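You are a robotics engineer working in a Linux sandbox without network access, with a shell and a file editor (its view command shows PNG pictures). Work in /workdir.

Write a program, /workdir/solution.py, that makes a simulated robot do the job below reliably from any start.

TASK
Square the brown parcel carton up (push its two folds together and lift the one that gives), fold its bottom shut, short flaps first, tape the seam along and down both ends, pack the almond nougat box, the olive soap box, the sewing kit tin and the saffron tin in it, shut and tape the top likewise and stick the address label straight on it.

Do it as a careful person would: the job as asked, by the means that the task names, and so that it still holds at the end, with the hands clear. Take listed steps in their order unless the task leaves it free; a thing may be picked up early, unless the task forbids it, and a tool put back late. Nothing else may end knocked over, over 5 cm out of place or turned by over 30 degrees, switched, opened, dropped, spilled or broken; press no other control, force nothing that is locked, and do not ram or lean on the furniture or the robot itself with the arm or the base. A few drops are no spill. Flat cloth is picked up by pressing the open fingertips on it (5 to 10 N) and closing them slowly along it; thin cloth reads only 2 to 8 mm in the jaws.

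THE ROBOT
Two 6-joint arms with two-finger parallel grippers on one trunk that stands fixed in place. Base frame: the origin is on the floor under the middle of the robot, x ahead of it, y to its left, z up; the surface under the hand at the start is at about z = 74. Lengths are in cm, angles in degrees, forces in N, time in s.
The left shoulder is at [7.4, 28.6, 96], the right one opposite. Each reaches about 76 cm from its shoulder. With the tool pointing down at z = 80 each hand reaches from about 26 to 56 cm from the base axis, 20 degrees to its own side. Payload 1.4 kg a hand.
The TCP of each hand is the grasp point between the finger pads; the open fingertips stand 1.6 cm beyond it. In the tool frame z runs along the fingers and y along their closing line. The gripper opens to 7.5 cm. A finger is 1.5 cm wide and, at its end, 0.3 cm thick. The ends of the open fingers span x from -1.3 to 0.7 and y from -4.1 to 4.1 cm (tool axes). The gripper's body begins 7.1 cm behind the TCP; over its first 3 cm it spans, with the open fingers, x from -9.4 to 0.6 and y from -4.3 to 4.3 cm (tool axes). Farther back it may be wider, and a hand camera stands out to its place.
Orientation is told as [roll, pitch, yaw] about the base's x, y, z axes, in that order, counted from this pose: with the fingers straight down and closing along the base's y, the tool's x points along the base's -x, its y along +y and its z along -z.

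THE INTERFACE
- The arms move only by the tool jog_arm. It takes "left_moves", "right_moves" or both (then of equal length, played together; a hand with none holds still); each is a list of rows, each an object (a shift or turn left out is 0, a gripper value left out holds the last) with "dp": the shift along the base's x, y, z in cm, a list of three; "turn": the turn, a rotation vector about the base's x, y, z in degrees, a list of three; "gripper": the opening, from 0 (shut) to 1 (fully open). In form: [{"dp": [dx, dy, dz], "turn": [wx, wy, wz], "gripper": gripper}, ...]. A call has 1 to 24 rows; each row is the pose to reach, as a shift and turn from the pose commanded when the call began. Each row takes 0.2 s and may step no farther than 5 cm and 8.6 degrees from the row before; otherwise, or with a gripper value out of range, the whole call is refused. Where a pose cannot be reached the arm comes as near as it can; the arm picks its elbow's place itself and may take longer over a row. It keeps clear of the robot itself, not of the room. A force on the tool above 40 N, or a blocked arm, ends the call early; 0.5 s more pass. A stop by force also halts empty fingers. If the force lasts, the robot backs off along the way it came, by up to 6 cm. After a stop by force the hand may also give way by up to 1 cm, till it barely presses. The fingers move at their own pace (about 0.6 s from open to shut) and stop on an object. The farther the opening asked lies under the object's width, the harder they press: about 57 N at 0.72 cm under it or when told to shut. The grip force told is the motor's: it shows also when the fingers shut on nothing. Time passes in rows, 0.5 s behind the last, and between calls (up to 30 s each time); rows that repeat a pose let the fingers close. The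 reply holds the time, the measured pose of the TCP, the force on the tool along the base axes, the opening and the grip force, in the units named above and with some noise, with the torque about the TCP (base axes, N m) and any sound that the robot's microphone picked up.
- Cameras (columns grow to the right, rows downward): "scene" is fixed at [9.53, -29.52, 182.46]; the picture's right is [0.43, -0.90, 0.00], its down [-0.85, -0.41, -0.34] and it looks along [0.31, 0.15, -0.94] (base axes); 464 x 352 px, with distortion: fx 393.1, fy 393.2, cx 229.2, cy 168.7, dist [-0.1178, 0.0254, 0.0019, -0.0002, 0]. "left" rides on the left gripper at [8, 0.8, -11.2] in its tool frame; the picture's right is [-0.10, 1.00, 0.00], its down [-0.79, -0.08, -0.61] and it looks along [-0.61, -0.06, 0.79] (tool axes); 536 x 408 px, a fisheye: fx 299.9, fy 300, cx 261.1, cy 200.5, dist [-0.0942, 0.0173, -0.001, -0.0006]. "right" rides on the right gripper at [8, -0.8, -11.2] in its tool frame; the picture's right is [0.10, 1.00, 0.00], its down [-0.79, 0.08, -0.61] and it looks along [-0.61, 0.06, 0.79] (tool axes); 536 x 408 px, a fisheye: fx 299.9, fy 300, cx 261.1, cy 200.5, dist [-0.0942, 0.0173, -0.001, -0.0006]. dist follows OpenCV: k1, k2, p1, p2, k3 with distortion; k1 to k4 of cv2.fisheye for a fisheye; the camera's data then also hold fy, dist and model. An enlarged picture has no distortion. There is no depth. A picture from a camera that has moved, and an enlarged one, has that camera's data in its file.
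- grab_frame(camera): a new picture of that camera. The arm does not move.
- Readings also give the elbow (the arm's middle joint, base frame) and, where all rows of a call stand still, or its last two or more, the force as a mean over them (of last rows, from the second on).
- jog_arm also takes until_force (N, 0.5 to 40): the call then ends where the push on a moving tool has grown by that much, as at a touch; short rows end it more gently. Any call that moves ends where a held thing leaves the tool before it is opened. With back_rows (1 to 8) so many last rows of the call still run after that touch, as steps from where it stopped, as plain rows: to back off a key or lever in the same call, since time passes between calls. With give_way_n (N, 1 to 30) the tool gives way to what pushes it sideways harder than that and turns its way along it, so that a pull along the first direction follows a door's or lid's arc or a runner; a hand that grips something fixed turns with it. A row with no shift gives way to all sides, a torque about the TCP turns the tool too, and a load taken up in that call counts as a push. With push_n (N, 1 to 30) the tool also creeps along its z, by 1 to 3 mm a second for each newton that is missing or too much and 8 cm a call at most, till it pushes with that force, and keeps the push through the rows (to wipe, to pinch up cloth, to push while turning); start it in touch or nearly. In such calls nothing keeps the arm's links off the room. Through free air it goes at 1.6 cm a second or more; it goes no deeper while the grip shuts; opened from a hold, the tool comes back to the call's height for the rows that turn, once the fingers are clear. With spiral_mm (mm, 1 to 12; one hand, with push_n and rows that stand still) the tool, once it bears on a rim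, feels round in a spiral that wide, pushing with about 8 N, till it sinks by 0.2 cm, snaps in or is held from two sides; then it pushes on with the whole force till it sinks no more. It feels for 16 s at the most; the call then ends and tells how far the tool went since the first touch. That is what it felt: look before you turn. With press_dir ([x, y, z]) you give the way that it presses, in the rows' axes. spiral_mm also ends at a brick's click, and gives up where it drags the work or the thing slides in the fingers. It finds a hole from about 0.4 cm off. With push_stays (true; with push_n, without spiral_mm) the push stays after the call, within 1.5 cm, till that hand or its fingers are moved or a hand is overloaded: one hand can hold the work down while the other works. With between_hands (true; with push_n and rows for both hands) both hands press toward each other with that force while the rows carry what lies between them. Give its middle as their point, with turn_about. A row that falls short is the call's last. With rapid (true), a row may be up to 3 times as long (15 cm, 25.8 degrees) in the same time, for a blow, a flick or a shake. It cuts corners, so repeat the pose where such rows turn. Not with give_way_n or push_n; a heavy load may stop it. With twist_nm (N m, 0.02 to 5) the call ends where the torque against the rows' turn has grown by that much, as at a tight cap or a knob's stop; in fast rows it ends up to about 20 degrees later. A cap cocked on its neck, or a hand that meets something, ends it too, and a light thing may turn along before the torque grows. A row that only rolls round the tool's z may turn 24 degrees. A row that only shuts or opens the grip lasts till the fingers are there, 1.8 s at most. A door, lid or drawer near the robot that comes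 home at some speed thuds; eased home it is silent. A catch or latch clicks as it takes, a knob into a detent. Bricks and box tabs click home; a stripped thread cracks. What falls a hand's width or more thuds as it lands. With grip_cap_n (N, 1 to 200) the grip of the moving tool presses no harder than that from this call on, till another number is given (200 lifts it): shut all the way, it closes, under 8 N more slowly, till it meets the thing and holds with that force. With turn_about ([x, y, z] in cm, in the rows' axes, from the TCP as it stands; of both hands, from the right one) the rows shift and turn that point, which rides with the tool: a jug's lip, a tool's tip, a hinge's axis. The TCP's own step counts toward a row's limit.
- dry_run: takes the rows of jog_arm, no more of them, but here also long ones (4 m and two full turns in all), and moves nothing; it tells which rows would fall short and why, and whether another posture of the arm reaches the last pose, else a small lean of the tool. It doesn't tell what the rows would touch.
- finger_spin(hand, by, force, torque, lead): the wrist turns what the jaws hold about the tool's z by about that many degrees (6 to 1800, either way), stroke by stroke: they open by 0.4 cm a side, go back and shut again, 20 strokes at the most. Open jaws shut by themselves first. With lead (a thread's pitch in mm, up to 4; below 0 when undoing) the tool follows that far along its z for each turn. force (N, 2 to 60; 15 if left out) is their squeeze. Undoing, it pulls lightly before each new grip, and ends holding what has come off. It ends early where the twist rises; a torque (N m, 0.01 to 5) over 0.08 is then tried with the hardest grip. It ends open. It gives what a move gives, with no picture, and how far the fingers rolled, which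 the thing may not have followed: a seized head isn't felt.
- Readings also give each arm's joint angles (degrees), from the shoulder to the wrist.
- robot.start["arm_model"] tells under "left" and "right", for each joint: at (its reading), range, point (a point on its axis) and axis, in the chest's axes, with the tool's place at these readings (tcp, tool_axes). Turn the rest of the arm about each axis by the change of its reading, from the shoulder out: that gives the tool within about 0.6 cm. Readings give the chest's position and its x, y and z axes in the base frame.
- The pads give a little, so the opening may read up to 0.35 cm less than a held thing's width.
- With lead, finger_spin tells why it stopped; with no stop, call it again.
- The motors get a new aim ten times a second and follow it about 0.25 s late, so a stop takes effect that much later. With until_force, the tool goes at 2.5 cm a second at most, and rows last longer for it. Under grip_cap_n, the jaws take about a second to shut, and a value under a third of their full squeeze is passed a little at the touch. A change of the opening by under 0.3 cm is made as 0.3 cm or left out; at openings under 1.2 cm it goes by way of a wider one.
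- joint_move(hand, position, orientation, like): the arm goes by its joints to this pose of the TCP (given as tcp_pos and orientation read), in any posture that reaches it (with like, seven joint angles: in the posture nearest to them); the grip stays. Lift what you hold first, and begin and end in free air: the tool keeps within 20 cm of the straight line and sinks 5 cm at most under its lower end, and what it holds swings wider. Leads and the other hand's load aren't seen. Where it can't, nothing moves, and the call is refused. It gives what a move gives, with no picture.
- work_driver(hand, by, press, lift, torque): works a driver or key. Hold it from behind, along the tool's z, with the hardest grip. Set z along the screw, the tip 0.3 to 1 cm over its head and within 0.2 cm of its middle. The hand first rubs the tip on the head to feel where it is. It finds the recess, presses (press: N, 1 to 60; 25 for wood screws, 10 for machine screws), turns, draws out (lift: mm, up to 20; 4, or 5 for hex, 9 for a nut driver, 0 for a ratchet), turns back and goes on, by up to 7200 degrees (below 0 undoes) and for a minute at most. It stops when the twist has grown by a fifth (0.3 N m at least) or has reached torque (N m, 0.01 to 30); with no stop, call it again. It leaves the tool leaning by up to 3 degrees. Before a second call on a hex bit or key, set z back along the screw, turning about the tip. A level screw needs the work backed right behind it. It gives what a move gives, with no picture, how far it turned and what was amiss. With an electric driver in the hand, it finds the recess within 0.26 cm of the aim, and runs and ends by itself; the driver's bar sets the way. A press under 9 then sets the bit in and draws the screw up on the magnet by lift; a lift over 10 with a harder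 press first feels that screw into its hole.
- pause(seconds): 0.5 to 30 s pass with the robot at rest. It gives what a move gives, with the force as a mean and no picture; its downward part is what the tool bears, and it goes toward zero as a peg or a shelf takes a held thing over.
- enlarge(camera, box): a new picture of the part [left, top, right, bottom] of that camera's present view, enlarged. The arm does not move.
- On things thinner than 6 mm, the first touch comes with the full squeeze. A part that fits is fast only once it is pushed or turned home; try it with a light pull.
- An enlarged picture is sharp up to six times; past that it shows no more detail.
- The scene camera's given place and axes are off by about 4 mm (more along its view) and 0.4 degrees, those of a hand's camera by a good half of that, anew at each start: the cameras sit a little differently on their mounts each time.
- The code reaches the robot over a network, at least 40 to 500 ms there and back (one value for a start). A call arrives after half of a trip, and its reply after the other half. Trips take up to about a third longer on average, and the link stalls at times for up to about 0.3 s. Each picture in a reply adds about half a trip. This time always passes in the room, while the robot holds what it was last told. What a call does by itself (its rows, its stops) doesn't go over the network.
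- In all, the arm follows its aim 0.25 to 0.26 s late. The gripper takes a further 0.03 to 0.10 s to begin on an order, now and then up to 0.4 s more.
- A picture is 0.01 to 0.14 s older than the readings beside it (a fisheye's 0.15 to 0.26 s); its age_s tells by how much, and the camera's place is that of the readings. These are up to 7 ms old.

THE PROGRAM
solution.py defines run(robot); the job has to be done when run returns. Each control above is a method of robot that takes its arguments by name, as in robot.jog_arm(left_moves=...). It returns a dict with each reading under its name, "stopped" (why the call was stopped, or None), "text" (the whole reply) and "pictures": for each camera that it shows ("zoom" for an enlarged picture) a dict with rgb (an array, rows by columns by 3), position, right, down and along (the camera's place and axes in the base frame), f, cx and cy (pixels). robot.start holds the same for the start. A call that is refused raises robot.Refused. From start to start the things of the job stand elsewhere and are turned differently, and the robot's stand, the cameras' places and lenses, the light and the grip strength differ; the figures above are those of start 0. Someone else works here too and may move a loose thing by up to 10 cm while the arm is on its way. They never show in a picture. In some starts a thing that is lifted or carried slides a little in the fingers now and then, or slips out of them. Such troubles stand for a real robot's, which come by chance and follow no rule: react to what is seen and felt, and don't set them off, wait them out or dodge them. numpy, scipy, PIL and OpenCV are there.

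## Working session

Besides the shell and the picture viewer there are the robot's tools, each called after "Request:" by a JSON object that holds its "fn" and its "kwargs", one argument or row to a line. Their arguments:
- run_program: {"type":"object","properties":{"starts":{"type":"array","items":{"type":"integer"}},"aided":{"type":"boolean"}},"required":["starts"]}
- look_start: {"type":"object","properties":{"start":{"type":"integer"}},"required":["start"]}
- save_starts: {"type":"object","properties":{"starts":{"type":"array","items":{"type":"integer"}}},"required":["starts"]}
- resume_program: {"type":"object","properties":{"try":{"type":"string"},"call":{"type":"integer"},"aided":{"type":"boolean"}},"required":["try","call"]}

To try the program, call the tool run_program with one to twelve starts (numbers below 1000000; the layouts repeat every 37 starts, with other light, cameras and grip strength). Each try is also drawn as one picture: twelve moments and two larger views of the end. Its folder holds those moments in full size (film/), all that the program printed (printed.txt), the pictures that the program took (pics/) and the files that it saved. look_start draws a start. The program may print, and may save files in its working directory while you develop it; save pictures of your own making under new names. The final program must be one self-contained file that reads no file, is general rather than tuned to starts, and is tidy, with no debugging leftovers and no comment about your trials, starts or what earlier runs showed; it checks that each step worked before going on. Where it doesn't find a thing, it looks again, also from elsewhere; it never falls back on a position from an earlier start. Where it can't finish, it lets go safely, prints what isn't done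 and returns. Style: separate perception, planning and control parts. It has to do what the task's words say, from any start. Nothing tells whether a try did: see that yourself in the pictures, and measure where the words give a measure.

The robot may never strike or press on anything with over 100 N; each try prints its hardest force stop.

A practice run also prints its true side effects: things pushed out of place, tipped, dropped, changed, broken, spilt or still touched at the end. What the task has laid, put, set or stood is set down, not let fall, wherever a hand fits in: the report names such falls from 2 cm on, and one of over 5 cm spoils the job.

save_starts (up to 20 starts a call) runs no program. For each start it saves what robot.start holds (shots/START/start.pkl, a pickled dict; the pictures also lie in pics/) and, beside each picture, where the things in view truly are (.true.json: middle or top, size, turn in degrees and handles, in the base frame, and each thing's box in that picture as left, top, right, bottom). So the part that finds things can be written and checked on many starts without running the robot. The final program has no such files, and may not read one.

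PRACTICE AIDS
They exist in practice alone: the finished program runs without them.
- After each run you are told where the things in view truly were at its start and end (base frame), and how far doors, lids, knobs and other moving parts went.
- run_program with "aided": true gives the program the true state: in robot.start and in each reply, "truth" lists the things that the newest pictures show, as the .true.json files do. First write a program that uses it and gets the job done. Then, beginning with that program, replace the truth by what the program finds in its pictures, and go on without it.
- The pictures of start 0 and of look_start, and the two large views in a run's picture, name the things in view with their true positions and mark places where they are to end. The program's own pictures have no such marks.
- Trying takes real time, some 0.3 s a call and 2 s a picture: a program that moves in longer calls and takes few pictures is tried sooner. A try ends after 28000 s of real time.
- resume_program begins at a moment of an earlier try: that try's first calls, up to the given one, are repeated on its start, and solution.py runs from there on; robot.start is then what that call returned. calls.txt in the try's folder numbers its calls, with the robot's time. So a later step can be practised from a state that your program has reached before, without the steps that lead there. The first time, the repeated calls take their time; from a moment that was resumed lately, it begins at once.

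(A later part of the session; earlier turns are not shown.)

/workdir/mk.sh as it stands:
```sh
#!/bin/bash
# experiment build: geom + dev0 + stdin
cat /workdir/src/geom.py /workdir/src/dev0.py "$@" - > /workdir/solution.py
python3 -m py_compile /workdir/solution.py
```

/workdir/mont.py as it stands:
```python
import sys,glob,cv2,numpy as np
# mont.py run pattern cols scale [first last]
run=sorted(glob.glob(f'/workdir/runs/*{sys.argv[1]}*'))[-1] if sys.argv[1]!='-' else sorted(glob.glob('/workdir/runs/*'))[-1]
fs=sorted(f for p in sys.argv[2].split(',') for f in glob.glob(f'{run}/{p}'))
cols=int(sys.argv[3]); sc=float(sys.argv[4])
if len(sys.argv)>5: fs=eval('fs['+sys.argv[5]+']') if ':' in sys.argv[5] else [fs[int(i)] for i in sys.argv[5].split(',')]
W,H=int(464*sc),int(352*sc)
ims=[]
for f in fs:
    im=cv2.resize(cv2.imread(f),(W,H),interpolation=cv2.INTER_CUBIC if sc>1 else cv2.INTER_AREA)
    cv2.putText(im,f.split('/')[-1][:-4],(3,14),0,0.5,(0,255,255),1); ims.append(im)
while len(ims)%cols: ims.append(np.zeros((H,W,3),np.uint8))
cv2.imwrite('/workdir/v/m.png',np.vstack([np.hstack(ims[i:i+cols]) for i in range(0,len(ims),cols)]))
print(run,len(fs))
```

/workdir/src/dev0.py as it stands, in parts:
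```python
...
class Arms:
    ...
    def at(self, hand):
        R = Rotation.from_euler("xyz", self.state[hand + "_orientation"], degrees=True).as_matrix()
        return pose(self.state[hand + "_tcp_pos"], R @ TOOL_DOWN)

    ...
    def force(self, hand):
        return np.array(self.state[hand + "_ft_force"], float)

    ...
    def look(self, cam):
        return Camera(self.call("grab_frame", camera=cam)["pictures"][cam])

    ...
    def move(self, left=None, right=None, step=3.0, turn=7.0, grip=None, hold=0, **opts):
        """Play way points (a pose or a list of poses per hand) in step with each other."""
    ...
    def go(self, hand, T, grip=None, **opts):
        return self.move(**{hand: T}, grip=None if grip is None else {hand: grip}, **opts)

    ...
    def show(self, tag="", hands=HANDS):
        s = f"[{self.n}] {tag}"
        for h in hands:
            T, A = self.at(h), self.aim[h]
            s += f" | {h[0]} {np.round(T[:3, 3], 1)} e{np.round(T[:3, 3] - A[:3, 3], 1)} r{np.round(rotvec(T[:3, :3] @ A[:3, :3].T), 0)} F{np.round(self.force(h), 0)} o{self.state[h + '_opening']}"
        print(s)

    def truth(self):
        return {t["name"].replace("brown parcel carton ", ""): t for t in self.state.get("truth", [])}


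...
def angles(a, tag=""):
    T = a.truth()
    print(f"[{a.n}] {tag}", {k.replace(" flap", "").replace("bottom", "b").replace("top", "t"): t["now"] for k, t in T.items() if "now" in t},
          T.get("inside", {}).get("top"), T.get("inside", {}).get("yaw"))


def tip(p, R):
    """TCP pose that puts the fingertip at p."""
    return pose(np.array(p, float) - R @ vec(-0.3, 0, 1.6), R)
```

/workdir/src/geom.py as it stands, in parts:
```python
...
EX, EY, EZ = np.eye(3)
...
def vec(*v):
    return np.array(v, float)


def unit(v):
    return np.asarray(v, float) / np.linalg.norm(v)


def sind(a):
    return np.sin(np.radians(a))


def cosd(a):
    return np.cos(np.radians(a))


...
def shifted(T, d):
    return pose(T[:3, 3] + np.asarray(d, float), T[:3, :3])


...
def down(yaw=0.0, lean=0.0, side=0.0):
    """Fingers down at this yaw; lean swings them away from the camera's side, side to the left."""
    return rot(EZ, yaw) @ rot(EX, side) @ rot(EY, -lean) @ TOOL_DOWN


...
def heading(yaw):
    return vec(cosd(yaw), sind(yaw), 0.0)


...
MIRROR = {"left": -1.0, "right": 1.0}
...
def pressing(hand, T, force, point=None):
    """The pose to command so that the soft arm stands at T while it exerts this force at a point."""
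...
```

View /workdir/v/m.png

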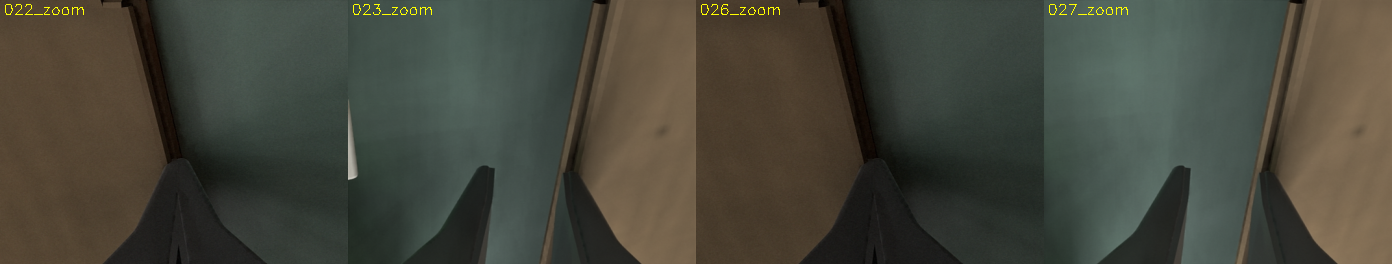

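```bash
cd /workdir
./mk.sh <<'EOF'
def run(robot):
    a=Arms(robot)
    RL,RR=down(0,5,-27),down(0,5,32)
    def P(h,p,R,F): return pressing(h,tip(p,R),np.array(F,float),p)
    f=20
    a.aim=dict(left=P('left',[46,16.9,74.3],RL,[0,-f,-2]),right=P('right',[46,-25+.1,77.5],RR,[0,f,0]))
    def sq(t,yl,r,f):
        RL=down(0,5,-27-max(0,t-45)*0.4); RR=down(0,5,32+min(t,90)*0.1)
        return P('left',[46,yl+0.4,74.3],RL,[0,-f,-2]),P('right',[46,yl-24.5-r*cosd(t)-.4*sind(t),74.0+r*sind(t)],RR,[0,f,-f*sind(t/2.4)])
    def play(W):
        a.move(left=[w[0] for w in W],right=[w[1] for w in W],hold=2); a.show()
        a.look('scene'); angles(a)
    play([sq(t,16.5,17,f) for t,f in ((15,15),(20,10),(25,6),(30,4),(35,2))])
    play([sq(35,16.5,17.7,0),sq(30,16.5,17,0),sq(30,16.5,14,0)])
    play([sq(t,16.5-(t-30)/60*9,14,0) for t in range(35,91,5)])
    play([sq(t,7.5,14,0) for t in range(95,116,5)])
    play([sq(t,7.5,14,0) for t in range(110,89,-5)])
    play([sq(t,7.5,14,0) for t in range(85,69,-5)])
    play([sq(t,7.5,14,0) for t in range(65,39,-5)])
EOF
```

```text
(no output)
```

Request:
{"fn": "resume_program", "kwargs": {
  "try": "runs/012_start7",
  "call": 21,
  "aided": true
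}}

```text
start 7: the program ran to its end; ended at 34 s after 14 calls; force stops 0; side effects: parcel is still touched; picture: runs/013_start7/film.png
truly, at the start (base frame, cm): brown parcel carton middle [46.0, 4.5, 74.2], turned -90.0 degrees; almond nougat box middle [60.4, -43.7, 75.3], turned -1.0 degrees; brown parcel carton inside top [41.5, 4.5, 82.8], turned -90.0 degrees; olive soap box middle [39.0, -31.2, 75.7], turned -88.0 degrees; sewing kit tin middle [51.2, -30.5, 75.2], turned -71.0 degrees; saffron tin middle [36.4, -46.7, 75.2], turned -98.0 degrees; address label middle [50.5, 42.5, 81.5], turned -90.0 degrees; drawer front panel middle [38.3, -70.0, 77.6], turned -90.0 degrees; softener insert middle [42.5, -53.6, 75.9], turned -87.0 degrees; label feeder middle [53.1, 42.5, 77.7], turned -90.0 degrees; liquid detergent gate middle [55.0, -54.0, 76.8], turned -85.0 degrees; red tape gun middle [49.4, 26.5, 76.9], turned 0.0 degrees; soap drawer body middle [54.6, -70.0, 76.4], turned -90.0 degrees; bleach insert middle [41.5, -85.9, 75.9], turned -94.0 degrees; brown parcel carton left bottom flap middle [37.0, 8.0, 74.9], turned to 0.0 degrees (shut 90.0, open 0.0); brown parcel carton left wall middle [46.0, 8.0, 74.9], turned to 2.0 degrees (shut 90.0, open 0.0)
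truly, at the end (base frame, cm): brown parcel carton middle [46.7, -2.8, 74.2], turned -91.0 degrees; almond nougat box middle [60.4, -43.7, 75.3], turned -1.0 degrees; brown parcel carton inside top [42.3, -2.7, 82.8], turned -91.0 degrees; olive soap box middle [38.6, -34.2, 75.7], turned -94.0 degrees; sewing kit tin middle [51.1, -34.7, 75.2], turned -88.0 degrees; saffron tin middle [36.4, -46.7, 75.2], turned -98.0 degrees; address label middle [50.5, 42.5, 81.5], turned -90.0 degrees; brown parcel carton left wall middle [46.8, 0.7, 74.9], turned to 2.0 degrees (shut 90.0, open 0.0); brown parcel carton right wall middle [46.2, -23.3, 74.5], turned to 2.0 degrees (shut 90.0, open 0.0); brown parcel carton back wall middle [46.3, -19.8, 75.2], turned to 178.0 degrees (shut 90.0, open 0.0); brown parcel carton left bottom flap middle [37.8, 0.9, 74.8], turned to 0.2 degrees (shut 90.0, open 0.0); brown parcel carton left top flap middle [55.8, 0.5, 74.8], turned to 0.2 degrees (shut 90.0, open 0.0); brown parcel carton right bottom flap middle [37.2, -23.1, 74.5], turned to 0.0 degrees (shut 90.0, open 0.0); brown parcel carton back bottom flap middle [36.9, -19.5, 75.1], turned to 0.3 degrees (shut 90.0, open 0.0); brown parcel carton front bottom flap middle [37.4, -2.6, 74.2], turned to 0.0 degrees (shut 90.0, open 0.0); brown parcel carton back top flap middle [55.7, -20.0, 75.1], turned to 0.3 degrees (shut 90.0, open 0.0)
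truly, parts that move: brown parcel carton left bottom flap turns from 90 (shut) to 0 (open) degrees: 0 at the start, 0 to 0.2 on the way, 0.2 at the end; brown parcel carton left wall turns from 90 (shut) to 0 (open) degrees: 2 at the start, 2 to 10.6 on the way, 2 at the end; brown parcel carton right wall turns from 90 (shut) to 0 (open) degrees: 2 at the start, 2 to 10.6 on the way, 2 at the end; brown parcel carton left top flap turns from 90 (shut) to 0 (open) degrees: 0 at the start, 0 to 0.2 on the way, 0.2 at the end; brown parcel carton right bottom flap turns from 90 (shut) to 0 (open) degrees: -0 at the start, -0 to -0 on the way, 0 at the end; brown parcel carton back wall turns from 90 (shut) to 0 (open) degrees: 178 at the start, 169.4 to 178 on the way, 178 at the end; brown parcel carton right top flap turns from 90 (shut) to 0 (open) degrees: -0 at the start, -0 to -0 on the way, 0 at the end; brown parcel carton front bottom flap turns from 90 (shut) to 0 (open) degrees: 0 at the start, 0 to 0 on the way, 0 at the end
[1]  | l [45.6 17.5 75.8] e[0.4 0.5 0.4] r[ 0. -1.  1.] F[0. 3. 2.] o0.0 | r [ 45.4 -24.5  84.1] e[ 0.  -2.1 -1.1] r[-4. -0. -1.] F[-1. -5. -0.] o1.31
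[2]  {'left wall': 7.2, 'right wall': 7.2, 'left b': 0.0, 'left t': 0.0, 'right b': -0.0, 'back wall': 172.8, 'right t': -0.0, 'front b': 0.0} [41.6, 6.5, 84.6] -91.0
[3]  | l [45.6 17.8 75.6] e[ 0.4 -0.1  0.5] r[-1. -1.  0.] F[-2. -0.  3.] o0.0 | r [ 45.7 -21.6  82.5] e[ 0.1 -0.3  0.2] r[-1. -0. -0.] F[ 3. -1. -0.] o1.37
[4]  {'left wall': 2.0, 'right wall': 2.0, 'back wall': 178.0, 'left b': 0.2, 'right b': 0.0, 'right t': 0.0, 'left t': 0.2, 'back b': 0.3} [41.6, 5.0, 82.9] -91.0
[5]  | l [46.4 10.9 75.6] e[1.2 1.5 1. ] r[ 1. -2.  2.] F[0. 5. 4.] o0.0 | r [ 45.5 -18.5  89. ] e[-0.1 -0.1 -0.2] r[-0.  0. -0.] F[-0.  0. -0.] o1.37
[6]  {'left wall': 2.0, 'left b': 0.2, 'left t': 0.2, 'back wall': 178.0, 'right wall': 2.0, 'back b': 0.3, 'front b': 0.0, 'front t': 0.0} [42.2, -1.7, 82.8] -91.0
[7]  | l [46.4 10.3 75.4] e[1.1 0.8 1.1] r[ 0. -2.  1.] F[0. 3. 4.] o0.0 | r [ 45.7 -12.3  88.4] e[0.2 0.2 0.5] r[ 0. -1. -0.] F[ 0. -1.  1.] o1.37
[8]  {'left wall': 2.0, 'left b': 0.2, 'left t': 0.2, 'back wall': 178.0, 'front b': 0.0, 'front t': 0.0, 'back b': 0.3, 'right wall': 2.0} [42.3, -2.5, 82.8] -92.0
[9]  | l [46.5 10.  75.6] e[1.3 0.6 1. ] r[-2. -2.  1.] F[1. 5. 2.] o0.0 | r [ 45.5 -18.3  89.1] e[-0.1  0.1 -0.1] r[-0.  0. -0.] F[-0.  0. -0.] o1.37
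[10]  {'left wall': 2.0, 'left b': 0.2, 'left t': 0.2, 'back wall': 178.0, 'right wall': 2.0, 'back b': 0.3, 'front b': 0.0, 'front t': 0.0, 'right b': 0.0} [42.3, -2.6, 82.8] -92.0
[11]  | l [46.5  9.7 75.7] e[1.3 0.5 0.9] r[-1. -2.  1.] F[0. 3. 2.] o0.0 | r [ 45.4 -23.   88.6] e[-0.1  0.2  0.2] r[ 0. -0. -0.] F[-1.  0.  0.] o1.37
[12]  {'left wall': 2.0, 'left b': 0.2, 'left t': 0.2, 'back wall': 178.0, 'right wall': 2.0, 'front b': 0.0, 'back b': 0.3, 'right b': 0.0, 'front t': 0.0} [42.3, -2.6, 82.8] -91.0
[13]  | l [46.6  9.3 75.8] e[1.4 0.3 0.9] r[-1. -3.  1.] F[-1.  2.  3.] o0.0 | r [ 45.6 -28.6  84.4] e[0.1 0.3 0.1] r[ 0. -0.  0.] F[0. 0. 1.] o1.37
[14]  {'left wall': 2.0, 'right wall': 2.0, 'back wall': 178.0, 'left b': 0.2, 'left t': 0.2, 'right b': 0.0, 'right t': 0.0, 'back b': 0.3, 'front b': 0.0} [42.3, -2.7, 82.8] -91.0
```

```bash
cd /workdir
./mk.sh <<'EOF'
def run(robot):
    a=Arms(robot)
    RL,RR=down(0,5,-27),down(0,5,32)
    def P(h,p,R,F): return pressing(h,tip(p,R),np.array(F,float),p)
    f=20
    a.aim=dict(left=P('left',[46,16.9,74.3],RL,[0,-f,-2]),right=P('right',[46,-25+.1,77.5],RR,[0,f,0]))
    def sq(t,yl,r,f):
        RL=down(0,5,-27-max(0,t-45)*0.4); RR=down(0,5,32+min(t,90)*0.1)
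        return P('left',[46,yl+0.4,74.3],RL,[0,-f,-2]),P('right',[46,yl-24.5-r*cosd(t)-.4*sind(t),74.0+r*sind(t)],RR,[0,f,-f*sind(t/2.4)])
    def play(W):
        a.move(left=[w[0] for w in W],right=[w[1] for w in W],hold=2)
        a.look('right'); T=a.truth(); print(a.n,[T[k]['now'] for k in T if 'wall' in k][:1],T.get('inside',{}).get('top'),a.at('right')[:3,3],a.force('right'))
    for t,f in ((15,20),(20,20),(25,15),(30,10),(35,6),(40,3)): play([sq(t,16.5,17,f)])
    play([sq(40,16.5,17.7,0),sq(35,16.5,17,0),sq(35,16.5,14,0)])
    play([sq(t,16.5-(t-30)/60*9,14,0) for t in range(40,91,5)])
    play([sq(t,7.5,14,0) for t in range(95,116,5)])
    play([sq(t,7.5,14,0) for t in range(110,89,-5)])
    play([sq(t,7.5,14,0) for t in range(85,69,-5)])
    play([sq(t,7.5,14,0) for t in range(65,39,-5)])
    a.look('scene')
EOF
```

```text
(no output)
```

Request:
{"fn": "resume_program", "kwargs": {
  "try": "runs/012_start7",
  "call": 21,
  "aided": true
}}

```text
start 7: the program ran to its end; ended at 39 s after 25 calls; force stops 0; side effects: parcel right is still touched; picture: runs/014_start7/film.png
truly, at the start (base frame, cm): brown parcel carton middle [46.0, 4.5, 74.2], turned -90.0 degrees; almond nougat box middle [60.4, -43.7, 75.3], turned -1.0 degrees; brown parcel carton inside top [41.5, 4.5, 82.8], turned -90.0 degrees; olive soap box middle [39.0, -31.2, 75.7], turned -88.0 degrees; sewing kit tin middle [51.2, -30.5, 75.2], turned -71.0 degrees; saffron tin middle [36.4, -46.7, 75.2], turned -98.0 degrees; address label middle [50.5, 42.5, 81.5], turned -90.0 degrees; drawer front panel middle [38.3, -70.0, 77.6], turned -90.0 degrees; softener insert middle [42.5, -53.6, 75.9], turned -87.0 degrees; label feeder middle [53.1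, 42.5, 77.7], turned -90.0 degrees; liquid detergent gate middle [55.0, -54.0, 76.8], turned -85.0 degrees; red tape gun middle [49.4, 26.5, 76.9], turned 0.0 degrees; soap drawer body middle [54.6, -70.0, 76.4], turned -90.0 degrees; bleach insert middle [41.5, -85.9, 75.9], turned -94.0 degrees; brown parcel carton left bottom flap middle [37.0, 8.0, 74.9], turned to 0.0 degrees (shut 90.0, open 0.0); brown parcel carton left wall middle [46.0, 8.0, 74.9], turned to 2.0 degrees (shut 90.0, open 0.0)
truly, at the end (base frame, cm): brown parcel carton middle [46.6, -3.6, 74.2], turned -91.0 degrees; almond nougat box middle [60.4, -43.7, 75.3], turned -1.0 degrees; brown parcel carton inside top [42.1, -3.5, 82.8], turned -91.0 degrees; olive soap box middle [39.0, -31.2, 75.7], turned -88.0 degrees; sewing kit tin middle [51.2, -30.5, 75.2], turned -71.0 degrees; saffron tin middle [36.4, -46.7, 75.2], turned -98.0 degrees; address label middle [50.5, 42.5, 81.5], turned -90.0 degrees; brown parcel carton right wall middle [46.2, -21.7, 80.3], turned to 45.0 degrees (shut 90.0, open 0.0); brown parcel carton left wall middle [46.7, 2.6, 80.5], turned to 45.0 degrees (shut 90.0, open 0.0); brown parcel carton right bottom flap middle [37.2, -21.5, 80.2], turned to -0.0 degrees (shut 90.0, open 0.0); brown parcel carton left bottom flap middle [37.8, 2.8, 80.5], turned to 0.0 degrees (shut 90.0, open 0.0); brown parcel carton right top flap middle [55.2, -21.9, 80.2], turned to -0.0 degrees (shut 90.0, open 0.0); brown parcel carton left top flap middle [55.7, 2.4, 80.5], turned to 0.0 degrees (shut 90.0, open 0.0); brown parcel carton back wall middle [46.3, -15.6, 86.6], turned to 135.0 degrees (shut 90.0, open 0.0); red tape gun middle [52.1, 22.5, 76.9], turned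 -6.0 degrees; brown parcel carton back bottom flap middle [37.0, -15.4, 86.6], turned to 0.0 degrees (shut 90.0, open 0.0)
truly, parts that move: brown parcel carton left bottom flap turns from 90 (shut) to 0 (open) degrees: 0 at the start, 0 to 0 on the way, 0 at the end; brown parcel carton left wall turns from 90 (shut) to 0 (open) degrees: 2 at the start, 2 to 110.5 on the way, 45 at the end; brown parcel carton right wall turns from 90 (shut) to 0 (open) degrees: 10.6 at the start, 10.6 to 110.5 on the way, 45 at the end; brown parcel carton left top flap turns from 90 (shut) to 0 (open) degrees: 0 at the start, 0 to 0 on the way, 0 at the end; brown parcel carton right bottom flap turns from 90 (shut) to 0 (open) degrees: -0 at the start, -0 to -0 on the way, -0 at the end; brown parcel carton back wall turns from 90 (shut) to 0 (open) degrees: 169.4 at the start, 69.5 to 169.4 on the way, 135 at the end; brown parcel carton right top flap turns from 90 (shut) to 0 (open) degrees: -0 at the start, -0 to -0 on the way, -0 at the end; brown parcel carton front bottom flap turns from 90 (shut) to 0 (open) degrees: 0 at the start, 0 to 0.2 on the way, 0.2 at the end
2 [12.1] [41.5, 5.0, 82.8] [ 44.86 -24.77  79.34] [  1.9 -17.6   2. ]
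4 [17.5] [41.5, 5.0, 82.8] [ 44.81 -24.37  80.84] [ -0.2 -18.1   1.6]
6 [21.5] [41.4, 4.9, 82.8] [ 44.81 -24.15  81.93] [  0.2 -13.3   2.7]
8 [26.8] [41.4, 5.0, 82.8] [ 44.86 -23.63  83.33] [-0.9 -9.2  1.2]
10 [30.6] [41.4, 5.0, 82.8] [ 44.94 -23.19  84.31] [-0.9 -5.2 -0.3]
12 [31.3] [41.6, 5.4, 83.2] [ 45.35 -22.66  85.47] [ 0.4 -4.  -0.6]
14 [26.9] [41.7, 5.3, 82.8] [ 46.11 -23.23  83.34] [ 0.3 -7.5  2.8]
16 [64.2] [43.6, 1.6, 83.0] [ 46.04 -19.8   90.54] [-3.7 -5.8  5.3]
18 [110.5] [43.9, -1.8, 84.2] [ 46.24 -11.16  91.75] [0.5 0.7 9. ]
20 [88.3] [42.1, -3.4, 83.1] [ 45.47 -18.29  89.25] [-1.   0.4  0. ]
22 [68.4] [42.1, -3.4, 83.0] [ 45.42 -23.13  88.45] [0.2 0.  0.3]
24 [45.0] [42.1, -3.5, 82.8] [ 45.52 -28.63  84.41] [-1.1  1.6 -1.2]
```

```bash
cd /workdir; python3 mont.py - 'pics/*right.png' 4 0.7 -8:
```

```text
/workdir/runs/014_start7 8
```

View /workdir/v/m.png

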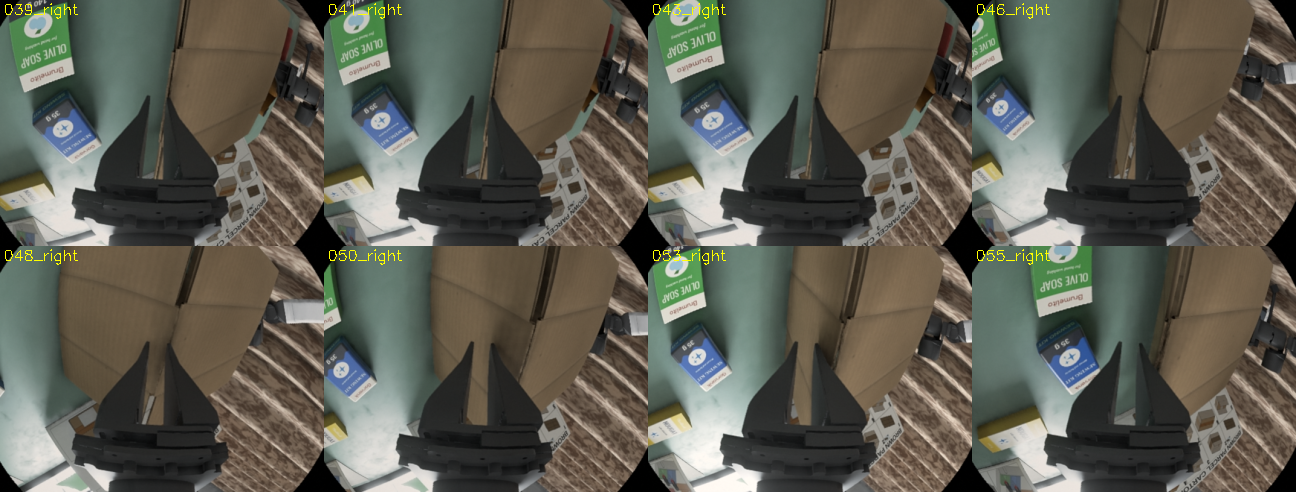

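```bash
cd /workdir
cat >> src/dev0.py <<'EOF'


def P(h, p, R, F=(0, 0, 0)):
    return pressing(h, tip(p, R), np.array(F, float), p)


def play(a, W, **o):
    return a.move(left=[w[0] for w in W], right=[w[1] for w in W], **{'hold': 1, **o})


def rep(a, tag='', cam='scene'):
    a.show(tag)
    a.look(cam)
    angles(a)


def side_axes(h, phi, beta=32, cam=-1):
    s = -MIRROR[h]
    z = vec(sind(beta) * cosd(phi), -s * cosd(beta), -sind(beta) * sind(phi))
    x = cam * vec(-cosd(beta) * cosd(phi), -s * sind(beta), cosd(beta) * sind(phi))
    return np.column_stack([x, np.cross(z, x), z])


def begin(robot):
    a = Arms(robot)
    if 'AIM0' in globals():
        a.n = N0
        if AIM0: a.aim = {h: np.array(T) for h, T in AIM0.items()}
    return a
EOF
cat > res.py <<'EOF'
import sys,glob,pickle
# res.py run call -> prints code that restores the commanded poses
run=sorted(glob.glob(f'/workdir/runs/{sys.argv[1]}*'))[-1]; n=int(sys.argv[2])
L=[e for e in pickle.load(open(run+'/log.pkl','rb')) if e[0]<=n]
print(f"N0={n}\nAIM0=",{h:T.round(6).tolist() for h,T in L[-1][1].items()} if L else None)
EOF
cat > src/e_square.py <<'EOF'
def square(a, L0=vec(46,16.5,74), yaw0=0, X=43, YL=8.5):
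    u0=heading(yaw0-90)
    RL,RR=down(yaw0,8,0),down(yaw0,8,0)
    a.move(left=tip(L0-1.5*u0+10*EZ,RL),right=tip(L0+42*u0+10*EZ,RR),grip={'left':0,'right':0},hold=1)
    a.move(left=tip(L0-1.5*u0-.5*EZ,RL),right=tip(L0+42*u0-.5*EZ,RR),hold=1,step=1.5)
    def flat(s,f,h,lean):
        yaw=yaw0*(1-s); L=L0+s*(vec(X,YL+2,74)-L0); e=unit(heading(yaw-90)*41+h*EZ)
        return P('left',L-.4*e,down(yaw,8,-lean),f*e-1.5*EZ),P('right',L+41.5*e,down(yaw,8,0),-f*e)
    play(a,[flat(0,0,0,0),flat(0,8,0,0),flat(0,8,5,0)]+[flat(s,8,5,32*s*s) for s in (.25,.5,.75,1)],step=1.5); rep(a,'carried')
    play(a,[flat(1,f,5,32) for f in (15,23)],step=1.5,hold=3); rep(a,'pushed')
    def sq(t,f):
        L=vec(X,YL+2*max(0,1-t/60),74); c=L+vec(0,-24-17*cosd(t),17*sind(t)); e=unit(c-L)
        return P('left',L+.4*EY,down(0,8,-32-max(0,t-60)*.4),f*e-1.5*EZ),P('right',c-.5*EY-1.2*EZ,down(0,8+t*.1,t*.1),-f*e)
    play(a,[sq(t,f) for t,f in ((20,20),(25,15),(30,10),(40,6),(50,4))],step=1.5); rep(a,'50')
    play(a,[sq(t,3) for t in range(55,116,5)]); rep(a,'115')
    play(a,[sq(t,1) for t in range(110,89,-5)]); rep(a,'90')
EOF
./mk.sh src/e_square.py <<'EOF'
def run(robot):
    a=begin(robot)
    square(a)
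    a.go('left',[shifted(a.aim['left'],(0,2,2)),shifted(a.aim['left'],(0,4,10))],hold=2); rep(a,'left off')
EOF
```

```text
(no output)
```

Request:
{"fn": "run_program", "kwargs": {
  "starts": [7],
  "aided": true
}}

```text
start 7: the program ran to its end; ended at 22 s after 14 calls; force stops 0; side effects: parcel left is still touched; parcel right is still touched; picture: runs/015_start7/film.png
truly, at the start (base frame, cm): brown parcel carton middle [46.0, 4.5, 74.2], turned -90.0 degrees; almond nougat box middle [60.4, -43.7, 75.3], turned -1.0 degrees; brown parcel carton inside top [41.5, 4.5, 82.8], turned -90.0 degrees; olive soap box middle [39.0, -31.2, 75.7], turned -88.0 degrees; sewing kit tin middle [51.2, -30.5, 75.2], turned -71.0 degrees; saffron tin middle [36.4, -46.7, 75.2], turned -98.0 degrees; address label middle [50.5, 42.5, 81.5], turned -90.0 degrees; drawer front panel middle [38.3, -70.0, 77.6], turned -90.0 degrees; softener insert middle [42.5, -53.6, 75.9], turned -87.0 degrees; label feeder middle [53.1, 42.5, 77.7], turned -90.0 degrees; liquid detergent gate middle [55.0, -54.0, 76.8], turned -85.0 degrees; red tape gun middle [49.4, 26.5, 76.9], turned 0.0 degrees; soap drawer body middle [54.6, -70.0, 76.4], turned -90.0 degrees; bleach insert middle [41.5, -85.9, 75.9], turned -94.0 degrees; brown parcel carton left bottom flap middle [37.0, 8.0, 74.9], turned to 0.0 degrees (shut 90.0, open 0.0); brown parcel carton left wall middle [46.0, 8.0, 74.9], turned to 2.0 degrees (shut 90.0, open 0.0)
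truly, at the end (base frame, cm): brown parcel carton middle [41.9, 1.5, 79.0], turned -92.0 degrees; almond nougat box middle [60.4, -43.7, 75.3], turned -1.0 degrees; brown parcel carton inside top [38.0, -1.2, 87.5], turned -92.0 degrees; olive soap box middle [39.0, -31.2, 75.7], turned -88.0 degrees; sewing kit tin middle [51.2, -30.5, 75.2], turned -71.0 degrees; saffron tin middle [36.4, -46.7, 75.2], turned -98.0 degrees; address label middle [50.5, 42.5, 81.5], turned -90.0 degrees; brown parcel carton right wall middle [42.1, -12.8, 83.3], turned to 90.3 degrees (shut 90.0, open 0.0); brown parcel carton left wall middle [42.9, 10.3, 91.1], turned to 90.3 degrees (shut 90.0, open 0.0); brown parcel carton right bottom flap middle [33.1, -12.7, 84.0], turned to -0.0 degrees (shut 90.0, open 0.0); brown parcel carton left bottom flap middle [33.9, 10.4, 91.8], turned to -0.0 degrees (shut 90.0, open 0.0); brown parcel carton left top flap middle [51.8, 10.2, 90.4], turned to -0.0 degrees (shut 90.0, open 0.0); brown parcel carton back wall middle [43.1, -4.0, 95.4], turned to 89.7 degrees (shut 90.0, open 0.0); brown parcel carton back bottom flap middle [33.7, -3.9, 96.1], turned to -0.0 degrees (shut 90.0, open 0.0); brown parcel carton front bottom flap middle [32.5, 1.6, 79.8], turned to 0.5 degrees (shut 90.0, open 0.0); brown parcel carton back top flap middle [52.5, -4.1, 94.7], turned to -0.0 degrees (shut 90.0, open 0.0)
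truly, parts that move: brown parcel carton left bottom flap turns from 90 (shut) to 0 (open) degrees: 0 at the start, 0 to 0 on the way, -0 at the end; brown parcel carton left wall turns from 90 (shut) to 0 (open) degrees: 2 at the start, 2 to 115.4 on the way, 90.3 at the end; brown parcel carton right wall turns from 90 (shut) to 0 (open) degrees: 2 at the start, 2 to 115.4 on the way, 90.3 at the end; brown parcel carton back wall turns from 90 (shut) to 0 (open) degrees: 178 at the start, 64.6 to 178 on the way, 89.7 at the end; brown parcel carton right bottom flap turns from 90 (shut) to 0 (open) degrees: -0 at the start, -0 to -0 on the way, -0 at the end; brown parcel carton left top flap turns from 90 (shut) to 0 (open) degrees: 0 at the start, 0 to 0 on the way, -0 at the end; brown parcel carton back bottom flap turns from 90 (shut) to 0 (open) degrees: 0 at the start, 0 to 0 on the way, -0 at the end; brown parcel carton back top flap turns from 90 (shut) to 0 (open) degrees: 0 at the start, 0 to 0 on the way, -0 at the end
[3] carried | l [43.6 12.  75.9] e[ 1.3  3.3 -0.8] r[ 7. -2.  3.] F[-2.  8.  4.] o0.0 | r [ 42.1 -28.9  80.4] e[-0.  -2.1 -0.2] r[-5.  0. -1.] F[-4. -5. -0.] o0.0
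[4]  {'right wall': 2.1, 'left wall': 2.1, 'back wall': 177.9, 'right b': -0.0, 'left b': 0.0, 'left t': 0.0, 'back b': 0.0, 'front b': 0.1, 'back t': 0.0} [39.2, 1.0, 84.1] -93.0
[5] pushed | l [43.4 11.  76.2] e[ 2.1  7.9 -4.8] r[19. -1. 10.] F[-1. 21. -0.] o0.0 | r [ 42.  -28.5  80.7] e[ 1.2 -8.6 -0.8] r[-20.  -3.  -3.] F[  0. -18.   4.] o0.0
[6]  {'left wall': 18.9, 'right wall': 18.9, 'back wall': 161.1, 'left b': -0.0, 'right b': -0.0, 'left t': -0.0, 'back b': -0.0, 'back t': -0.0, 'front b': 0.5} [39.0, -0.6, 82.9] -92.0
[7] 50 | l [43.4 10.5 75.9] e[ 0.9  2.  -0.2] r[ 3. -1.  2.] F[-1.  7.  3.] o0.0 | r [ 41.9 -27.2  86.7] e[-0.2 -2.2 -0.4] r[-4.  0. -1.] F[ 0. -4. -2.] o0.0
[8]  {'left wall': 36.8, 'right wall': 36.8, 'left b': -0.0, 'back wall': 143.2, 'left t': -0.0, 'right b': -0.0, 'back b': -0.0, 'front b': 0.5, 'back t': -0.0} [38.9, -1.2, 83.2] -93.0
[9] 115 | l [43.2 10.4 75.5] e[0.8 0.9 0. ] r[ 2. -1.  1.] F[-2.  2.  2.] o0.0 | r [41.8 -9.  89.6] e[ 0.  -0.8  0.3] r[-1.  0. -0.] F[-0. -1.  2.] o0.0
[10]  {'right wall': 115.4, 'left wall': 115.4, 'right b': -0.0, 'left b': -0.0, 'left t': -0.0, 'right t': -0.1, 'back wall': 64.6, 'front b': 0.5, 'back b': -0.0} [38.6, -2.5, 83.1] -93.0
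[11] 90 | l [43.3 10.1 75.6] e[1.  0.2 0.7] r[-2. -2.  1.] F[1. 3. 2.] o0.0 | r [ 42.1 -16.   90.8] e[-0.  -0.2 -0.4] r[-1.  0. -0.] F[-2. -1. -1.] o0.0
[12]  {'right wall': 88.3, 'left wall': 88.3, 'right b': -0.0, 'left b': -0.0, 'left t': -0.0, 'back wall': 91.7, 'back b': -0.0, 'front b': 0.5, 'back t': -0.0} [38.8, -2.6, 83.0] -93.0
[13] left off | l [41.9 14.  84.3] e[-0.4  0.1 -0.6] r[ 1.  1. -0.] F[-1.  1. -1.] o0.0 | r [ 42.1 -16.1  90.8] e[-0.  -0.2 -0.4] r[-1.  0. -0.] F[ 2.  1. -1.] o0.0
[14]  {'right wall': 90.3, 'left wall': 90.3, 'right b': -0.0, 'left b': -0.0, 'left t': -0.0, 'back wall': 89.7, 'back b': -0.0, 'front b': 0.5, 'back t': -0.0} [38.0, -1.2, 87.5] -92.0
```

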